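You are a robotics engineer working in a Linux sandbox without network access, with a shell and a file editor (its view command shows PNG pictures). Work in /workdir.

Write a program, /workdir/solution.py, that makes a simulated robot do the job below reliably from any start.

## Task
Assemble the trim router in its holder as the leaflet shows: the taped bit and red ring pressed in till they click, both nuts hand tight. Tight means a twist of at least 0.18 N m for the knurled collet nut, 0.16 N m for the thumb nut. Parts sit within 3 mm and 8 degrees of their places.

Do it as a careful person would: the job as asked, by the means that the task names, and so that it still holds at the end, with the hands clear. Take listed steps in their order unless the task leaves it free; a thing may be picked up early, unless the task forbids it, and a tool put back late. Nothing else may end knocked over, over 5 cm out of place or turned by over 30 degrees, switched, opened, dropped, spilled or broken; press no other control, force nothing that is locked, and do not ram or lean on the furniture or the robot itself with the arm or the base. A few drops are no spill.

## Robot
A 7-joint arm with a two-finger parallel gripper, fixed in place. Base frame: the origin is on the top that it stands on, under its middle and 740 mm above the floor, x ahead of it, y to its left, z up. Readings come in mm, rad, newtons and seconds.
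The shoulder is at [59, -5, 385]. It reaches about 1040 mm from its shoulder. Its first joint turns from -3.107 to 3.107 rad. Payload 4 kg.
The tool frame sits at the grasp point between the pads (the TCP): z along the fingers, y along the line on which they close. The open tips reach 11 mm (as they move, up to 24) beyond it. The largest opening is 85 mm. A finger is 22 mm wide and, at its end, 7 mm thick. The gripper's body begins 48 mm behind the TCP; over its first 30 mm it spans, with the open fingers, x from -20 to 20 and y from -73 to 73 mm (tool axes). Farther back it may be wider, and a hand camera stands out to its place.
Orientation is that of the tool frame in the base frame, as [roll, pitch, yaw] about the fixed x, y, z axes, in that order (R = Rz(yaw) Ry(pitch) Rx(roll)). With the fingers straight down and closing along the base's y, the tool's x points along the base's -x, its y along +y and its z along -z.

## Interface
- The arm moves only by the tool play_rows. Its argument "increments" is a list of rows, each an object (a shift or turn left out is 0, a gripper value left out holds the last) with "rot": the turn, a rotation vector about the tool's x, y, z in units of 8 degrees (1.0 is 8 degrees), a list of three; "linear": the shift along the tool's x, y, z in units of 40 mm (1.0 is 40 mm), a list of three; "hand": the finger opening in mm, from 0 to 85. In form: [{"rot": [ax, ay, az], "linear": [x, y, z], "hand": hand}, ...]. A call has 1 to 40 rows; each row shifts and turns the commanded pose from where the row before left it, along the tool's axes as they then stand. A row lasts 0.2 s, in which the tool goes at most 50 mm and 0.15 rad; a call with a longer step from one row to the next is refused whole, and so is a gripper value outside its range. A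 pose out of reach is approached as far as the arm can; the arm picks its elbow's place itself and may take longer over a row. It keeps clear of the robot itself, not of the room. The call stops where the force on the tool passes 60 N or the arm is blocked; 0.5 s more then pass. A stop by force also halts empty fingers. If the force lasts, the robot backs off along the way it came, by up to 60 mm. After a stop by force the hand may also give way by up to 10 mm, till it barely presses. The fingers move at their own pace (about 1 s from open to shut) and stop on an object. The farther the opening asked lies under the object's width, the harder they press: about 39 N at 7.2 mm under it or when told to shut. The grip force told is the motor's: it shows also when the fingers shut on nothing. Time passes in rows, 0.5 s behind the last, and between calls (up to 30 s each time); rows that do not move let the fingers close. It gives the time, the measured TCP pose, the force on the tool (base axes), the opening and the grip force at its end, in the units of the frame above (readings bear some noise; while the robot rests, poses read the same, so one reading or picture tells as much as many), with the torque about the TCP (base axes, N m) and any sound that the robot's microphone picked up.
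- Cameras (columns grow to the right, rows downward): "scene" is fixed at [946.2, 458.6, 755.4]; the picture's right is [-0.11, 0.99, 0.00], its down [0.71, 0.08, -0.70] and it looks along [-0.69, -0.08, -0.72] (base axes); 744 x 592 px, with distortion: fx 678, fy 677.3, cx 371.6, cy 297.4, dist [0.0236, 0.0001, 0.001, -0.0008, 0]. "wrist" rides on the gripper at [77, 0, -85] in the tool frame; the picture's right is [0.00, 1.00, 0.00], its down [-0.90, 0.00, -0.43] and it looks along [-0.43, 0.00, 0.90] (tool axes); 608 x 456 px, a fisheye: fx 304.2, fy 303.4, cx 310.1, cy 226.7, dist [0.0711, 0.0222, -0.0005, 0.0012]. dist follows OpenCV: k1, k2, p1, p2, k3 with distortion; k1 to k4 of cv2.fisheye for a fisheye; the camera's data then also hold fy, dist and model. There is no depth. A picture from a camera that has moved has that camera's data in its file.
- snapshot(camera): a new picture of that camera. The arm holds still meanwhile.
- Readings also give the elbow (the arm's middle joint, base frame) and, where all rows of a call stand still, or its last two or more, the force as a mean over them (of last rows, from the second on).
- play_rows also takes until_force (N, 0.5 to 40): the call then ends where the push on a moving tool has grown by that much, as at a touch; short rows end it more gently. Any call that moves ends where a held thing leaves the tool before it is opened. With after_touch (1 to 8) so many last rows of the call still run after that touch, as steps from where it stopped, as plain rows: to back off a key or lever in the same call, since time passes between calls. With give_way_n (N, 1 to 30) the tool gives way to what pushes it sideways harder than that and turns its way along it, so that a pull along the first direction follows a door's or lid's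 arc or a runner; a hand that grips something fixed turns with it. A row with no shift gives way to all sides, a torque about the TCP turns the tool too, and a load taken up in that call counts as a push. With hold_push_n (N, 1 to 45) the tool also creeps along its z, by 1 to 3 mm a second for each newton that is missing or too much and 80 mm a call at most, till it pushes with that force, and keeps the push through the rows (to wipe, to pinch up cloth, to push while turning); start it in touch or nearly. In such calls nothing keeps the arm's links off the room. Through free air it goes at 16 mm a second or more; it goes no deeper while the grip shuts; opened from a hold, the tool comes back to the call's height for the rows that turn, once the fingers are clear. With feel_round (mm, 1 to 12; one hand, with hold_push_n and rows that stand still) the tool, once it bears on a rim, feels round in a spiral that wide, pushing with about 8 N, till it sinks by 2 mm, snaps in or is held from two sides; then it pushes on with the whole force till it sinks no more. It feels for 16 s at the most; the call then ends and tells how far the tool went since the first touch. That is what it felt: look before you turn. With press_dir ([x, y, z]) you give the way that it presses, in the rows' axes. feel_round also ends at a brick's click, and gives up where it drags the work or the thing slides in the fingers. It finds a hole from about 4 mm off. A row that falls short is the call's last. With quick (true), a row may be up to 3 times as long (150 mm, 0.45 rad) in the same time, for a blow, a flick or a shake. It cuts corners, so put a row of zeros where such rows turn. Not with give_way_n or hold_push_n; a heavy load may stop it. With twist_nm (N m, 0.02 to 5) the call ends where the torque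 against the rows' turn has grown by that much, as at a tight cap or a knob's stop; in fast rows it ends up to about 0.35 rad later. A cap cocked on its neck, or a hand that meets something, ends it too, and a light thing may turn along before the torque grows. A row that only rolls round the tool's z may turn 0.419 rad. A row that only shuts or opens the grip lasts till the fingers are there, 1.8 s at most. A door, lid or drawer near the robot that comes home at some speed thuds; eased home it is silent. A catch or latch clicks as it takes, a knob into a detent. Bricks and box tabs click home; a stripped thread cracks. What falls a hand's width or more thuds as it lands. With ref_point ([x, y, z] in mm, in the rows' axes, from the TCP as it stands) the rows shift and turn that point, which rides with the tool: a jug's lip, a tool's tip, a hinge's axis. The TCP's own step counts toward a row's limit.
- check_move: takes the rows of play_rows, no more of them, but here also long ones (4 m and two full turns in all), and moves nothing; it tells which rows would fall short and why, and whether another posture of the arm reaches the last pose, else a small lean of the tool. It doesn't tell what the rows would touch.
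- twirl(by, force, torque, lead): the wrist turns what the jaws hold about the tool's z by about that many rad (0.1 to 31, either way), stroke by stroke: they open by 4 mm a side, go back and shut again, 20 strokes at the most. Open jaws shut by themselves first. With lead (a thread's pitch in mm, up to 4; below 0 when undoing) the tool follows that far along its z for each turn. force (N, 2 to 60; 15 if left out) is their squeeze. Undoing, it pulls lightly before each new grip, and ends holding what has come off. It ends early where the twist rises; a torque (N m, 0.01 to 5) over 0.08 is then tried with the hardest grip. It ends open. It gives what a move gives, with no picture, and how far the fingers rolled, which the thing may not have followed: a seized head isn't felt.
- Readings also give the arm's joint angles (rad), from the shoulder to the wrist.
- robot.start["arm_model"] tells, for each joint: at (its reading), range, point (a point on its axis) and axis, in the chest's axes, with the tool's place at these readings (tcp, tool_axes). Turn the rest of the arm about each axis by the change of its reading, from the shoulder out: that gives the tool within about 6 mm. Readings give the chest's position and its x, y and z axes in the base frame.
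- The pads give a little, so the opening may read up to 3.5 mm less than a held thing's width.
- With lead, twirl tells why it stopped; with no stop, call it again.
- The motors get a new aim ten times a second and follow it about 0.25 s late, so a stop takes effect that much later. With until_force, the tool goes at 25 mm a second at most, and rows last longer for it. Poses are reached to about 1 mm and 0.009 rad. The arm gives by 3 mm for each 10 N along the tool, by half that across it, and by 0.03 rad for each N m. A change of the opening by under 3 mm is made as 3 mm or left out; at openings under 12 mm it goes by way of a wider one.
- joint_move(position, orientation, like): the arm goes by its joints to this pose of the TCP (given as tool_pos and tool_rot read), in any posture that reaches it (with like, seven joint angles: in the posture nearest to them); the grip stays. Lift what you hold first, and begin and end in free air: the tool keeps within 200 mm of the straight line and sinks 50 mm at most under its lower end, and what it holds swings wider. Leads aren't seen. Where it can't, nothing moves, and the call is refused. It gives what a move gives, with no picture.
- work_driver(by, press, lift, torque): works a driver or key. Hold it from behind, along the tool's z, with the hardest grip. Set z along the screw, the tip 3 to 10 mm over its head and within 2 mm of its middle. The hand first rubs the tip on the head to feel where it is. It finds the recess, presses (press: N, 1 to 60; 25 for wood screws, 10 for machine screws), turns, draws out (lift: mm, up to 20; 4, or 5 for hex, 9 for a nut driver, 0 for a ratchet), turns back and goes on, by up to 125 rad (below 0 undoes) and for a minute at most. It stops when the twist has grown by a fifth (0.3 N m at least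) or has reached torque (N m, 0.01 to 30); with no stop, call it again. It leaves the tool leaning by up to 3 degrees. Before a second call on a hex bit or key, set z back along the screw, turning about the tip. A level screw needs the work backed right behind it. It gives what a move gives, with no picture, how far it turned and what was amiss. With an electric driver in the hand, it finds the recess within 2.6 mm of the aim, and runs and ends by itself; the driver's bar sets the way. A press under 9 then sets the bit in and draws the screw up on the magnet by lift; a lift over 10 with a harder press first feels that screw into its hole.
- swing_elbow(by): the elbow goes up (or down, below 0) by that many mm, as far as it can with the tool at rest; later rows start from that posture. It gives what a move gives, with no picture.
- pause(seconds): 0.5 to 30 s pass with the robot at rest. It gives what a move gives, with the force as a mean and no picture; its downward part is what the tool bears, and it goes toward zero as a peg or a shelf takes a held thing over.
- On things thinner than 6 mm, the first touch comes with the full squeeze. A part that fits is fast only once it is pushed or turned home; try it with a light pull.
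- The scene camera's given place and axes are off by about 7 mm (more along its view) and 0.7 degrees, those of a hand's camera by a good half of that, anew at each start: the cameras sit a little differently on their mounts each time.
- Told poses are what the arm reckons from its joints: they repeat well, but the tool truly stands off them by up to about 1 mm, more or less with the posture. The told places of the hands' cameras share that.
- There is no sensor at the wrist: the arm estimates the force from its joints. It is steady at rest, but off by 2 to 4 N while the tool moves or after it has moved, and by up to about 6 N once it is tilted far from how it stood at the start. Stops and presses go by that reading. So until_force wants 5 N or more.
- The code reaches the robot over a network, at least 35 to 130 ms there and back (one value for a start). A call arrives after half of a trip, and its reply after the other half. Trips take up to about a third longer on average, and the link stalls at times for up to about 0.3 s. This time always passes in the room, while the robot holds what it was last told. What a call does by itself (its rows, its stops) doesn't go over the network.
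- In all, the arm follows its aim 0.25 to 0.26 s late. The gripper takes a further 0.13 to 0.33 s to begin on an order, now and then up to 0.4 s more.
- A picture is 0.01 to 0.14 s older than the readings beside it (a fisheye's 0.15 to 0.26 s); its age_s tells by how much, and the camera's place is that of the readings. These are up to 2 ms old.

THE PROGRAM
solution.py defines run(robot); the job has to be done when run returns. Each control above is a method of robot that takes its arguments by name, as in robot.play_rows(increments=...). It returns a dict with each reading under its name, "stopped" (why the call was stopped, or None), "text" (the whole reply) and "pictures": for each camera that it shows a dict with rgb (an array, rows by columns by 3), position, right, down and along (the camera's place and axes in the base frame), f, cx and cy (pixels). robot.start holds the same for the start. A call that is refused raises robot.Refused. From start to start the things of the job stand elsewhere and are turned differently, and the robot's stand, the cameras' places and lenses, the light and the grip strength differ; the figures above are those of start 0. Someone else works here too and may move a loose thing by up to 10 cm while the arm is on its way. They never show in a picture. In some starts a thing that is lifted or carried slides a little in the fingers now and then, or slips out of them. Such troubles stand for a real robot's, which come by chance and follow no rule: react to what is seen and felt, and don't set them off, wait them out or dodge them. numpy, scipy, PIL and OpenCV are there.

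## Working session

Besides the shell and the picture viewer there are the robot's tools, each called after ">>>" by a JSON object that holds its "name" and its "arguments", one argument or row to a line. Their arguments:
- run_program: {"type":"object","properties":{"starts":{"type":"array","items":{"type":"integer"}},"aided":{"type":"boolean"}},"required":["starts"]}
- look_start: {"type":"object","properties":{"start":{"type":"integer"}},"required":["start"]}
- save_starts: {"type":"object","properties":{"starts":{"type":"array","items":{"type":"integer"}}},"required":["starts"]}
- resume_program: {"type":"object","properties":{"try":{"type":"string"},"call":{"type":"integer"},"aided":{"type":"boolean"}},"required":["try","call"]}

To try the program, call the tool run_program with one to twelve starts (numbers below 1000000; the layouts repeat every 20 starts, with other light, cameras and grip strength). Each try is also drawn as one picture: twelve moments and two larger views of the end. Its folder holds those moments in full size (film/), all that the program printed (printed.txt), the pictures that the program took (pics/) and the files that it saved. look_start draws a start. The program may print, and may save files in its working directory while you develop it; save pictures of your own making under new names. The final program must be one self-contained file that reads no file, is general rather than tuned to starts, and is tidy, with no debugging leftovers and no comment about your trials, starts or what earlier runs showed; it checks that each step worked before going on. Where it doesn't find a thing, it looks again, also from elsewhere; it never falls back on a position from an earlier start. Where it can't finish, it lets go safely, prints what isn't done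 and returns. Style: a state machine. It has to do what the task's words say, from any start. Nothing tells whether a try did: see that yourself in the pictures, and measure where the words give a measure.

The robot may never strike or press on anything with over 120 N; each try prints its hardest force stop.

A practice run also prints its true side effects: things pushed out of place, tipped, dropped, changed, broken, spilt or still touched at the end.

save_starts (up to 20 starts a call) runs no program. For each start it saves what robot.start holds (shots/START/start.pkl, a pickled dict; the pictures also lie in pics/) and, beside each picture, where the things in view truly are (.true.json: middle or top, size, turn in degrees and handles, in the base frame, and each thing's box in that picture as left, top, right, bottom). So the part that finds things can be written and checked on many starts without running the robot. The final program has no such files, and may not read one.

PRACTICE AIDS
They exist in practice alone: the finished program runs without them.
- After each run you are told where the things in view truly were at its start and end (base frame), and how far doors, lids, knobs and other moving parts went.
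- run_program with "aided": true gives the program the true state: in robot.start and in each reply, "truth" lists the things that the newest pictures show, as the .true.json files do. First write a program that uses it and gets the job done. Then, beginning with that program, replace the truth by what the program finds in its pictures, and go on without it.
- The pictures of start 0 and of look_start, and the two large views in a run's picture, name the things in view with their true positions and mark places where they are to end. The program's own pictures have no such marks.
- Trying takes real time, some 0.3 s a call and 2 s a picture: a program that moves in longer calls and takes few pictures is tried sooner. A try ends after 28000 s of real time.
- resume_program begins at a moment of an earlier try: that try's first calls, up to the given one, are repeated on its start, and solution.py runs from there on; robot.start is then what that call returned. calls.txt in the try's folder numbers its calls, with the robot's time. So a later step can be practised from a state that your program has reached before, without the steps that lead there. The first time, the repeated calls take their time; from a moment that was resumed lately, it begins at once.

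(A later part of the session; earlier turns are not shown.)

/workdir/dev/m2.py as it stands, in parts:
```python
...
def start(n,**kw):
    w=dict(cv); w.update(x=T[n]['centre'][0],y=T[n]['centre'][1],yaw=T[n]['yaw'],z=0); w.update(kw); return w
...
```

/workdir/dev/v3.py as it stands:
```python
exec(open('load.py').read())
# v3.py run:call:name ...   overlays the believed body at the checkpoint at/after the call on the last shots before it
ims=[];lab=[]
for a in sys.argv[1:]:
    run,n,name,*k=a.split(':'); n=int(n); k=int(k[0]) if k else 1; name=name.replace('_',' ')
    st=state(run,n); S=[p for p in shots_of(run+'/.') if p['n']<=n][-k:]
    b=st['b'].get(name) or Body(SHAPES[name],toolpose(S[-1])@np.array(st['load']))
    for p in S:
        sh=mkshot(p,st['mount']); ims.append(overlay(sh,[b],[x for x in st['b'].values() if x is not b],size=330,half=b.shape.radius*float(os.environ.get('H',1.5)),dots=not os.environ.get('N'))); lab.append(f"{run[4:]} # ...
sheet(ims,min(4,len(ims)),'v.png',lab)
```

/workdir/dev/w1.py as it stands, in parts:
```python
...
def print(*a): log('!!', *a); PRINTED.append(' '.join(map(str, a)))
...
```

```bash
cd /workdir; f(){ grep -E "^  #($2) " runs/$1/log.txt | sed "s/ M=\[[^]]*\]//; s/, /,/g" | cut -c1-260; }; echo 13; f 024_start13 '17[3-9]|180|34[89]|35[0-2]'; echo 7; f 024_start7 '9[7-9]|10[0-5]'; echo 4; grep -B4 -A3 -E 'passe|60 N' runs/024_start4/log.txt | sed "s/ M=\[[^]]*\]//; s/, /,/g" | cut -c1-230 | head -20; python - <<'E'
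import pickle,glob
d=pickle.load(open(sorted(glob.glob('/workdir/shots/*/start.pkl'))[0],'rb')); print([j['range'] for j in d['arm_model']['joints']] if 'joints' in d['arm_model'] else d['arm_model'])
E
```

```text
13
  #173 play_ {'until_force': 6.0,'n': 2} t=413 p=[246.4,-487.5,27.3] F=[-1.2,-0.4,1.3] w=27.2/0.2 q3567=0.1,-0.3,1.7,-0.3  
  #174 play_ {'n': 1,'hand': 4.6} t=415 p=[246.4,-487.5,27.4] F=[-1.3,-0.5,1.4] w=13.5/33.0 q3567=0.1,-0.3,1.7,-0.3  
  #175 play_ {'n': 3} t=416 p=[246.5,-487.7,62.4] F=[0.1,0.0,-1.1] w=13.5/32.9 q3567=0.1,-0.3,1.8,-0.3  
  #176 snap 51 bit carry
  #177 play_ {'n': 39} t=419 p=[246.6,-486.9,257.5] F=[1.0,0.0,-0.1] w=13.5/32.7 q3567=-0.3,0.0,2.1,-0.4  {'out of reach,approached as far as the arm can': 'row 6 (row 6: joint 6 at its end (1 is at the shoulder); short by 10.0 mm and 0.0 rad)'}
  #178 play_ {'n': 12} t=422 p=[241.7,-487.0,51.7] F=[-0.7,0.6,0.0] w=13.5/32.3 q3567=-0.3,0.0,1.7,-0.4  
  #179 play_ {'n': 2} t=423 p=[241.8,-486.7,40.6] F=[-0.5,0.4,0.7] w=13.5/32.9 q3567=-0.3,0.0,1.7,-0.4  
  #180 play_ {'until_force': 6.0,'n': 10} t=426 p=[241.5,-485.9,27.5] F=[-0.6,0.3,1.8] w=13.5/32.7 q3567=-0.3,0.0,1.7,-0.4 stopped in row 10: the force on the tool changed by as much as was asked; the commanded pose now lies on the r 
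  #348 play_ {'n': 3} t=730 p=[241.1,-487.2,62.3] F=[-1.1,0.3,-1.0] w=13.5/37.8 q3567=-0.2,-0.0,1.7,-0.4  
  #349 snap 93 bit carry
  #350 play_ {'n': 40} t=739 p=[401.9,-396.6,234.8] F=[-1.2,2.2,0.4] w=13.5/37.0 q3567=0.4,0.8,0.9,-2.2  
  #351 play_ {'n': 1} t=740 p=[401.9,-396.7,235.2] F=[-1.4,2.1,0.5] w=13.5/37.4 q3567=0.4,0.8,0.9,-2.2  
  #352 snap 94 bit carry
7
  #97 play_ {'until_force': 6.0,'n': 2} t=274 p=[145.2,-424.0,27.3] F=[-4.2,3.8,-1.2] w=27.8/0.1 q3567=-0.0,-1.1,0.7,-0.3  
  #98 play_ {'n': 1,'hand': 4.6} t=275 p=[145.2,-424.0,27.3] F=[-4.2,3.5,-1.7] w=13.7/26.2 q3567=-0.0,-1.1,0.7,-0.3  
  #99 play_ {'n': 3} t=276 p=[145.0,-423.9,62.1] F=[-2.4,1.7,-2.1] w=13.7/26.4 q3567=-0.0,-1.0,0.8,-0.4  
  #100 snap 30 bit carry
  #101 play_ {'n': 7} t=278 p=[269.3,-438.1,73.6] F=[-1.1,1.6,-1.2] w=13.7/26.0 q3567=-0.1,-1.2,0.6,-0.5  
  #102 play_ {'n': 33} t=284 p=[369.8,-402.7,241.0] F=[-1.9,0.1,-1.7] w=13.7/26.2 q3567=1.0,-0.1,0.5,-1.4 stopped in row 28: the arm was blocked (forearm on something outside); the commanded pose is now the measured  {'the forearm leant on something,up to 41 N
  #103 swing {'by': 200} t=287 p=[369.9,-403.0,240.7] F=[-1.5,0.7,-1.1] w=13.7/26.3 q3567=0.5,0.6,0.6,-2.1  {'out of reach,approached as far as the arm can': 'row 1','the forearm leant on something,up to 4 N': '','hardest press of base,trunk or arm so far': '3
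  #104 play_ {'n': 33} t=294 p=[192.4,-448.4,51.4] F=[1.1,2.8,3.5] w=13.7/26.0 q3567=-0.2,0.2,1.6,0.0  {'hardest press of base,trunk or arm so far': '37 N','stops so far': 1}
  #105 play_ {'n': 2} t=295 p=[192.5,-448.8,40.9] F=[1.2,1.4,3.4] w=13.7/26.1 q3567=-0.2,0.2,1.6,0.0  {'hardest press of base,trunk or arm so far': '37 N','stops so far': 1}
4
  #131 play_ {'n': 2} t=334 p=[520.6,134.9,218.2] F=[0.3,-1.0,13.3] w=0.0/35.9 q3567=-0.0,0.0,0.9,-0.0  
  #132 play_ {'n': 2} t=335 p=[520.8,134.9,217.7] F=[-0.5,-1.3,16.4] w=0.0/36.0 q3567=-0.0,0.0,0.9,-0.0  
  #133 play_ {'n': 2} t=336 p=[521.1,134.6,217.2] F=[-1.5,-1.8,19.9] w=0.0/35.7 q3567=-0.0,0.0,0.9,-0.0  
  #134 play_ {'n': 2} t=337 p=[521.2,134.4,216.9] F=[-2.7,-2.5,22.6] w=0.0/35.2 q3567=-0.0,0.0,0.9,-0.0  
  #135 play_ {'n': 2} t=338 p=[520.1,135.0,213.6] F=[-1.0,0.2,3.9] w=0.0/36.1 q3567=-0.0,0.0,0.8,-0.0 stopped in row 2: the force on the tool passed its limit at 60 N (the readings are from after the stop); the c {'heard': 'snap',
  #136 play_ {'n': 3} t=339 p=[520.5,134.6,229.0] F=[-1.4,1.4,1.1] w=0.0/33.4 q3567=-0.0,0.0,0.9,-0.0  {'stops so far': '1,the hardest at 60 N'}
  #137 play_ {'n': 2} t=340 p=[520.9,134.9,242.0] F=[-0.2,0.2,1.2] w=0.0/33.7 q3567=-0.0,0.0,0.9,-0.0  {'stops so far': '1,the hardest at 60 N'}
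> bit inspect @137
  #138 play_ {'n': 21} t=345 p=[520.7,114.3,247.5] F=[-0.4,0.4,2.7] w=0.0/34.0 q3567=0.4,-0.3,1.0,-1.5  {'stops so far': '1,the hardest at 60 N'}
  #139 play_ {'n': 1,'hand': 85.0} t=347 p=[520.7,114.3,247.4] F=[-0.2,0.4,2.6] w=84.7/0.1 q3567=0.4,-0.3,1.0,-1.5  {'stops so far': '1,the hardest at 60 N'}
  #140 snap 37 bit inspect
  #141 play_ {'n': 9} t=349 p=[505.0,181.9,253.1] F=[0.0,0.0,0.6] w=84.7/0.0 q3567=0.4,-0.2,1.0,-1.5  {'stops so far': '1,the hardest at 60 N'}
  #142 snap 38 bit inspect
(1.1,z1.7,a1,m0.72)
> collar find @142
  #143 play_ {'n': 16} t=354 p=[341.3,8.5,97.7] F=[-0.5,1.3,2.3] w=84.7/0.2 q3567=0.3,-0.4,0.6,-1.1  {'stops so far': '1,the hardest at 60 N'}
  #144 snap 39 collar find
m0.79
> collar pick @144
  #145 play_ {'n': 13} t=357 p=[325.2,-50.8,51.0] F=[-0.6,-0.8,3.3] w=84.7/0.1 q3567=-0.1,-0.8,-0.2,-1.1  {'stops so far': '1,the hardest at 60 N'}
{'at': [-0.17401, 0.28693, -0.80093, 1.78844, 0.22585, 1.16152, 2.44329], 'range': [[-3.05433, 3.05433], [-2.19911, 2.19911], [-3.05433, 3.05433], [0.03491, 2.53073], [-3.05433, 3.05433], [-2.04204, 2.04204], [-3.05433, 3.05433]], 'point': [[60.0, 0.0, -128.3], [59.1, -5.3, 0.0], [116.6, -21.9, 201.8], [171.7, -27.1, 404.9], [314.7, 100.7, 322.9], [389.1, 163.1, 280.6], [389.0, 162.8, 113.2]], 'axis': [[0.0, 0.0, 1.0], [0.1732, 0.9849, 0.0], [-0.2787, 0.049, -0.9591], [-0.5577, 0.8048, 0.2032], [-0.7032, -0.5881, 0.3994], [-0.6423, 0.7665, -0.0022], [-0.0002, 0.0027, 1.0]], 'slides': [False, False, False, False, False, False, False], 'tcp': [389.0, 162.4, -28.9], 'tool_axes': [[-1.0, 0.0008, -0.0002], [0.0008, 1.0, -0.0027], [0.0002, -0.0027, -1.0]]}
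```

```bash
cd /workdir; sed -n '/#316 /,/#345 /p' runs/024_start4/log.txt | sed "s/ M=\[[^]]*\]//; s/, /,/g; s/{'stops so.*//; s/ F=\[[^]]*\]//" | cut -c1-150; cd dev; python v3.py 024_start4:328:fence:3
```

```text
  #316 play_ {'n': 15} t=660 p=[677.2,102.6,61.1] w=24.1/36.2 q3567=-0.3,0.4,0.9,1.1  
  #317 play_ {'n': 13} t=663 p=[573.0,134.6,259.0] w=36.3/0.0 q3567=-0.5,0.3,1.1,1.1  {'heard': 'thud','stops so far': '1,the hardest at 60 N'}
T[[750.0,111.0,7.0] y-42 t0]
!! fence,carry: the move ended early (INJ z259)
> fence recover @317
> fence inspect @317
  #318 play_ {'n': 27} t=669 p=[583.9,118.2,257.0] w=36.3/0.1 q3567=0.2,-0.1,1.1,-1.2  
  #319 play_ {'n': 1,'hand': 85.0} t=671 p=[583.9,118.2,256.9] w=85.1/0.2 q3567=0.2,-0.1,1.1,-1.2  
  #320 snap 85 fence inspect
  #321 play_ {'n': 9} t=673 p=[538.1,171.5,261.4] w=85.1/0.0 q3567=0.1,-0.1,1.0,-1.1  
  #322 snap 86 fence inspect
[array([ 1.5 ,-1.  , 5.46]),np.float64(0.03),np.float64(0.22)]
T[[750.0,111.0,7.0] y-42 t0]
!! fence,inspect: it does not sit in its place
> fence recover @322
> fence find @322
  #323 play_ {'n': 9} t=677 p=[578.6,125.0,310.1] w=85.1/0.0 q3567=0.2,-0.1,1.2,-1.2  
  #324 snap 87 fence find
  #325 play_ {'n': 17} t=681 p=[511.4,117.3,310.7] w=85.1/0.1 q3567=-0.1,0.1,1.1,-0.0  
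  #326 snap 88 fence find
  #327 play_ {'n': 17} t=685 p=[574.3,143.8,310.5] w=85.1/0.0 q3567=-0.4,0.3,1.2,1.1  
  #328 snap 89 fence find
T[[750.0,111.0,7.0] y-42 t0]
!! fence,find: there is no place to look from
> fence recover @328
> fence find @328
  #329 play_ {'n': 27} t=696 p=[544.7,100.5,251.7] w=85.1/0.0 q3567=0.3,-0.2,1.0,-1.1  
  #330 snap 90 fence find
  #331 play_ {'n': 9} t=700 p=[546.5,102.5,252.2] w=85.1/0.0 q3567=0.2,-0.1,1.0,-0.9  
  #332 snap 91 fence find
  #333 play_ {'n': 9} t=711 p=[549.0,91.7,249.7] w=85.1/0.0 q3567=0.3,-0.2,1.0,-1.1  
  #334 snap 92 fence find
  #335 play_ {'n': 17} t=715 p=[481.9,96.3,250.1] w=85.1/0.0 q3567=-0.1,0.0,0.9,-0.0  
  #336 snap 93 fence find
  #337 play_ {'n': 17} t=719 p=[540.6,129.2,249.8] w=85.1/0.1 q3567=-0.4,0.3,1.0,1.0  
  #338 snap 94 fence find
  #339 play_ {'n': 29} t=733 p=[752.9,102.5,119.3] w=85.1/0.0 q3567=0.2,-0.2,1.3,-1.2  
  #340 snap 95 fence find
  #341 play_ {'n': 17} t=737 p=[685.2,100.4,119.5] w=85.1/0.0 q3567=-0.0,0.0,1.0,-0.0  
  #342 snap 96 fence find
  #343 play_ {'n': 17} t=741 p=[750.4,121.4,120.5] w=85.1/0.2 q3567=-0.3,0.3,1.3,1.2  
  #344 snap 97 fence find
  #345 play_ {'n': 9} t=750 p=[726.4,50.3,92.5] w=85.1/0.0 q3567=-0.2,0.3,1.1,1.0  
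```

View /workdir/pics/v.png

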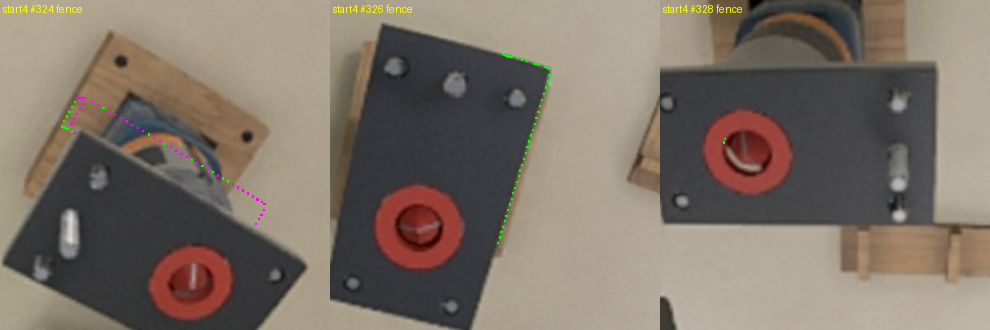

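```bash
cd /workdir; ls; wc -l src/*.py; cat src/a_shapes.py
```

```text
__pycache__
dev
kin.py
pics
runs
shots
solution.py
src
start0
tab.py
  308 src/a_shapes.py
  494 src/b_seeing.py
  245 src/c_arm.py
  267 src/d_parts.py
  224 src/e_bench.py
  319 src/f_job.py
 1857 total
"""Assembles the trim router in its holder, in the order of the leaflet.

The program knows the shapes of the parts and finds them by fitting their edges to
the pictures of the hand camera. A state machine takes each part through the same
round: find, pick up, carry, seat, fasten, inspect. Lengths are in mm, angles in rad,
poses are 4 x 4 matrices in the base frame unless said otherwise.
"""
import contextlib
import enum
import functools
import itertools
from dataclasses import dataclass, replace

import cv2
import numpy as np
from scipy.spatial.transform import Rotation

X, Y, Z = np.eye(3)
DEGREE = np.pi / 180


# ------------------------------------------------------------------------ poses

def frame(at=(0, 0, 0), turn=(0, 0, 0)):
    pose = np.eye(4)
    pose[:3, :3] = cv2.Rodrigues(np.array(turn, float))[0]
    pose[:3, 3] = at
    return pose


def turned(axis, angle):
    return frame(turn=np.multiply(axis, angle))


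def raised(pose, height):
    return frame(Z * height) @ pose


def inverse(pose):
    return np.linalg.inv(pose)


def placed(pose, points):
    return np.asarray(points, float) @ pose[:3, :3].T + pose[:3, 3]


def turn_of(pose):
    return Rotation.from_matrix(pose[:3, :3]).as_rotvec()


def yaw_of(pose):
    return np.arctan2(pose[1, 0], pose[0, 0])


def tilt_of(pose):
    return np.arccos(np.clip(pose[2, 2], -1, 1))


def wrapped(angle):
    return (angle + np.pi) % (2 * np.pi) - np.pi


def norm(vectors):
    return np.linalg.norm(vectors, axis=-1)


# ----------------------------------------------------------------------- shapes

def line_edge(start, end, step):
    start, end = np.asarray(start, float), np.asarray(end, float)
    length = norm(end - start)
    count = max(2, int(length / step))
    share = (np.arange(count)[:, None] + 1) / (count + 1)
    return start + share * (end - start), np.tile((end - start) / length, (count, 1))


def circle_edge(x, y, z, radius, step):
    angle = np.linspace(0, 2 * np.pi, max(10, int(2 * np.pi * radius / step)), endpoint=False)
    cos, sin, one = np.cos(angle), np.sin(angle), np.ones(len(angle))
    return np.c_[x + radius * cos, y + radius * sin, z * one], np.c_[-sin, cos, 0 * one]


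class Round:
    """A turned solid, given by (z, radius) pairs, with a bore and a slit toward -y."""

    def __init__(self, *outline, at=(0, 0), bore=0.0, slit=0.0, blunt=()):
        self.z, self.radius = np.array(outline, float).T
        self.at, self.bore, self.slit, self.blunt = np.array(at, float), bore, slit, blunt

    def distance(self, points):
        """About how far points lie outside; below zero inside."""
        x, y, z = points[..., 0] - self.at[0], points[..., 1] - self.at[1], points[..., 2]
        radius = np.hypot(x, y)
        outside = np.maximum(radius - np.interp(z, self.z, self.radius),
                             np.maximum(self.z[0] - z, z - self.z[-1]))
        if self.bore:
            outside = np.maximum(outside, self.bore - radius)
        if self.slit:
            outside = np.maximum(outside, -y * self.slit - np.abs(x))
        return outside

    def edges(self, eye, step):
        rims = [(z, r) for z, r in zip(self.z, self.radius) if r and z not in self.blunt]
        rims += [(z, self.bore) for z in self.z[[0, -1]] if self.bore]
        found = [circle_edge(*self.at, z, r, step) for z, r in rims]
        away = eye[:2] - self.at
        for i in range(len(self.z) - 1):
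            z, r = self.z[i:i + 2], self.radius[i:i + 2]
            cos = (r[0] + (r[1] - r[0]) / (z[1] - z[0]) * (eye[2] - z[0])) / max(norm(away), 1e-6)
            if abs(cos) < 1 and z[1] - z[0] > 2.5:
                for angle in np.arctan2(away[1], away[0]) + np.array([-1, 1]) * np.arccos(cos):
                    ends = np.c_[self.at + np.outer(r, [np.cos(angle), np.sin(angle)]), z]
                    found.append(line_edge(*ends, step))
        if self.slit:
            solid = [np.abs(p[:, 0] - self.at[0]) > (self.at[1] - p[:, 1]) * self.slit
                     for p, _ in found]
            found = [(p[keep], t[keep]) for (p, t), keep in zip(found, solid)]
            for side in (-self.slit, self.slit):
                corners = [np.r_[self.at + r * np.array([side, -1]) / np.hypot(side, 1), z]
                           for r, z in ((self.bore, self.z[0]), (self.bore, self.z[-1]),
                                        (self.radius[-1], self.z[-1]), (self.radius[0], self.z[0]))]
                found += [line_edge(corners[i - 1], corners[i], step / 2) for i in range(4)]
        return found

    def skin(self, step):
        levels = np.linspace(self.z[0], self.z[-1], 2 + int((self.z[-1] - self.z[0]) / step))
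        rings = [(z, np.interp(z, self.z, self.radius)) for z in levels]
        rings += [(z, (r + self.bore) / 2) for z, r in zip(self.z[[0, -1]], self.radius[[0, -1]])]
        return np.vstack([circle_edge(*self.at, z, r, step)[0] for z, r in rings])


class Slab:
    """A box, given by its ranges along x, y and z, with (x, y, radius) holes along z."""

    def __init__(self, x, y, z, holes=(), sharp=True):
        self.low, self.high = np.sort(np.array([x, y, z], float)).T
        self.holes, self.sharp = holes, sharp

    def distance(self, points):
        outside = np.maximum(self.low - points, points - self.high).max(axis=-1)
        for x, y, radius in self.holes:
            outside = np.maximum(outside, radius - np.hypot(points[..., 0] - x, points[..., 1] - y))
        return outside

    def edges(self, eye, step):
        if not self.sharp:
            return []
        corners = np.array(list(itertools.product(*zip(self.low, self.high))))
        found = [line_edge(corners[i], corners[i + bit], step)
                 for i in range(8) for bit in (1, 2, 4) if not i & bit]
        face = self.high[2] if eye[2] > self.high[2] else self.low[2]
        return found + [circle_edge(x, y, face, radius, step * 0.7) for x, y, radius in self.holes]

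    def skin(self, step):
        lines = [np.linspace(a, b, 2 + int((b - a) / step)) for a, b in zip(self.low, self.high)]
        grid = np.stack(np.meshgrid(*lines), axis=-1).reshape(-1, 3)
        return grid[((grid == self.low) | (grid == self.high)).any(axis=1)]


class Shape:
    """A union of solids. The first `painted` of them have the colour `paint`.

    `rests` are the turns, in degrees about x and y, in which it may come to rest.
    """

    def __init__(self, *solids, paint=None, painted=1, rests=((0, 0),), step=9):
        self.solids, self.paint, self.painted, self.rests = solids, paint, painted, rests
        self.skin = np.vstack([solid.skin(step) for solid in solids])
        self.middle = (self.skin.min(axis=0) + self.skin.max(axis=0)) / 2
        self.radius = norm(self.skin - self.middle).max()
        self.face = solids[0].skin(step).mean(axis=0)

    def coat(self):
        """The painted solids alone."""
        return Shape(*self.solids[:self.painted], step=4)

    def attitudes(self):
        """The poses in which it may lie on the table, the one that it is laid out in first."""
        return [Body(self, frame(turn=np.r_[rest, 0] * DEGREE)).grounded().pose
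                for rest in self.rests]

    def distance(self, points):
        return np.min([solid.distance(points) for solid in self.solids], axis=0)

    def edges(self, eye, step):
        """Points and tangents of the edges and outlines that an eye at this place may see."""
        found = [edge for solid in self.solids for edge in solid.edges(eye, step)]
        return np.vstack([points for points, _ in found]), np.vstack([way for _, way in found])


@dataclass(eq=False)
class Body:
    """A shape at a pose; `match` is the share of its edges that the pictures showed there."""
    shape: Shape
    pose: np.ndarray
    match: float = 0.0

    @property
    def middle(self):
        return placed(self.pose, self.shape.middle)

    @property
    def skin(self):
        return placed(self.pose, self.shape.skin)

    @property
    def top(self):
        return self.skin[:, 2].max()

    @property
    def bottom(self):
        return self.skin[:, 2].min()

    def distance(self, points):
        return self.shape.distance(placed(inverse(self.pose), points))

    def spun(self, turn):
        """The body turned about its middle by a rotation vector."""
        return Body(self.shape, frame(self.middle, turn) @ frame(-self.middle) @ self.pose)

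    def levelled(self, tilt=None):
        """The body turned to this tilt, or else to the nearest in which it can rest by itself."""
        now, hinge = tilt_of(self.pose), np.cross(Z, self.pose[:3, 2])
        if tilt is None:
            tilt = min(map(tilt_of, self.shape.attitudes), key=lambda rest: abs(rest - now))
        return self.spun(hinge / max(norm(hinge), 1e-9) * (tilt - now))

    def grounded(self):
        return Body(self.shape, raised(self.pose, -self.bottom))

    @property
    def askew(self):
        return abs(tilt_of(self.pose) - tilt_of(self.levelled().pose)) > 5 * DEGREE

    def gap(self, others, floor=0.0):
        """The least distance to the other bodies and to a floor, told up to 30 mm."""
        skin = self.skin
        least = min(30.0, skin[:, 2].min() - floor)
        for other in others:
            near = norm(skin - other.middle) < other.shape.radius + least
            if near.any():
                least = min(least, other.distance(skin[near]).min(),
                            self.distance(other.skin).min())
        return least


def tip_reach(width):
    """How far the finger tips stand beyond the TCP at this opening."""
    return np.sqrt(57.5 ** 2 - (width / 2 - 5.5) ** 2) - 32.8


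@functools.lru_cache(maxsize=None)
def hand_shape(width):
    """The gripper with its cameras and the wrist, in the tool frame."""
    tip, half = tip_reach(width), width / 2
    solids = [Slab((-20, 20), (-40, 40), (-92, -48)), Round((-310, 45), (-88, 45)),
              Slab((45, 108), (-18, 18), (-125, -84)), Slab((-62, -40), (-22, 22), (-126, -86)),
              Slab((40, 82), (-47, 47), (-178, -138))]
    for side in (-1, 1):
        solids += [Slab((-11, 11), side * (half + np.array([0, 7.5])), (tip - 38, tip)),
                   Slab((-9, 9), side * (half + np.array([5, 13])), (tip - 38, tip - 12)),
                   Slab((-19, 19), side * (half + np.array([0, 20])), (tip - 55, tip - 34)),
                   Slab((-20, 20), side * np.array([max(half - 8, 0), max(half + 32, 65)]),
                        (-92, tip - 42 if half > 30 else tip - 52))]
    return Shape(*solids)


PIN_HOLES = ((-42, 19), (-42, -19), (38, 20), (38, -20), (38, 0))
ROLLING = ((0, 0), (0, 90), (0, 180))

HOLDER = Shape(Slab((-55, 55), (-55, 55), (0, 35),
                    [(x, y, 3.75) for x in (-44, 44) for y in (-44, 44)]), paint="wood")
MOTOR = Shape(Slab((-30, 30), (-30, 30), (6, 81), sharp=False),
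              Round((81.2, 25), (132, 25), (137, 22), blunt=[132]),
              Round((137.1, 8.5), (162, 8.5), bore=6.25),
              Slab((-2.5, 2.5), (-28, -24.8), (81.2, 126.2)), paint="blue")
RIB = Shape(MOTOR.solids[3])
COLLET = Shape(Round((0, 5.75), (23.3, 5.75), bore=4.05), paint="brass", rests=ROLLING[:2])
COLLET_NUT = Shape(Round((0, 12.8), (15, 12.8), bore=8.8, blunt=[15]),
                   Round((15, 12.8), (18.3, 12.8), bore=4.6, blunt=[15]),
                   paint="black", painted=2, rests=ROLLING)
BIT = Shape(Round((29, 5.6), (31, 6.8), (39.3, 6.8), (46, 0), blunt=[31]),
            Round((0, 2.7), (1.5, 3.75), (25.5, 3.75), blunt=[1.5]),
            Round((25.5, 3.2), (29, 3.2), blunt=[25.5, 29]), paint="red", rests=[(0, 84.3)])
COLLAR = Shape(Round((0, 29.55), (13.8, 29.55), bore=25.4, slit=0.135), paint="orange")
BASE = Shape(Slab((-51, 51), (-29, 29), (80, 86), [(-15.2, 0, 12)]),
             Round((0, 29.5), (34, 29.5), at=(-15.2, 0), bore=25.4, slit=0.135),
             Round((34, 29.3), (80, 29.3), at=(-15.2, 0), bore=25.4, slit=2, blunt=[34, 80]),
             *[Round((86, 3), (top - 1, 3), (top, 2), at=at, blunt=[86, top - 1])
               for at, top in zip(PIN_HOLES, (91.6, 91.6, 101, 101, 118))],
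             paint="steel", painted=3, rests=[(0, 0), (90, 0), (-90, 0), (0, -85.5)])
PLATE = Shape(Slab((-51, 51), (-29, 29), (0, 6),
                   [(-15.1, 0, 16.1)] + [(x, y, 3.5) for x, y in PIN_HOLES]), paint="black")
RING = Shape(Round((0, 15.5), (6, 15.5), bore=8.9), paint="red")
FENCE = Shape(Slab((-12, 12), (-45, 45), (0, 14), [(0, y, 3.5) for y in (-20, 0, 20)]),
              paint="steel", rests=ROLLING[:2])
THUMB_NUT = Shape(Round((5, 13.5), (16, 13.5), bore=3.05), Round((0, 8), (5, 8), bore=3.05),
                  paint="brass", painted=2, rests=ROLLING)
BLOCK = Shape(Slab((-50, 50), (-20, 20), (0, 18), [(-25, 0, 4.4), (25, 0, 6.3)]), paint="wood")
STAND = Shape(Slab((-120, 120), (-150, 230), (0, 105)), Round((0, 50), (450, 50), at=(60, 0)),
              Round((0, 40), (900, 40), at=(-70, 178)), step=40)
REST = Shape(Slab((-85, 85), (-20, 20), (0, 16)), paint="wood")
LEAFLET_SLOPE = 0.572
LEAFLET = Shape(*[Slab((-212, 212), (LEAFLET_SLOPE * z - 2, 195), (z, z + 15))
                  for z in range(0, 265, 15)], step=40)
WALL = Shape(Slab((-900, 500), (0, 100), (0, 900)), step=200)
```

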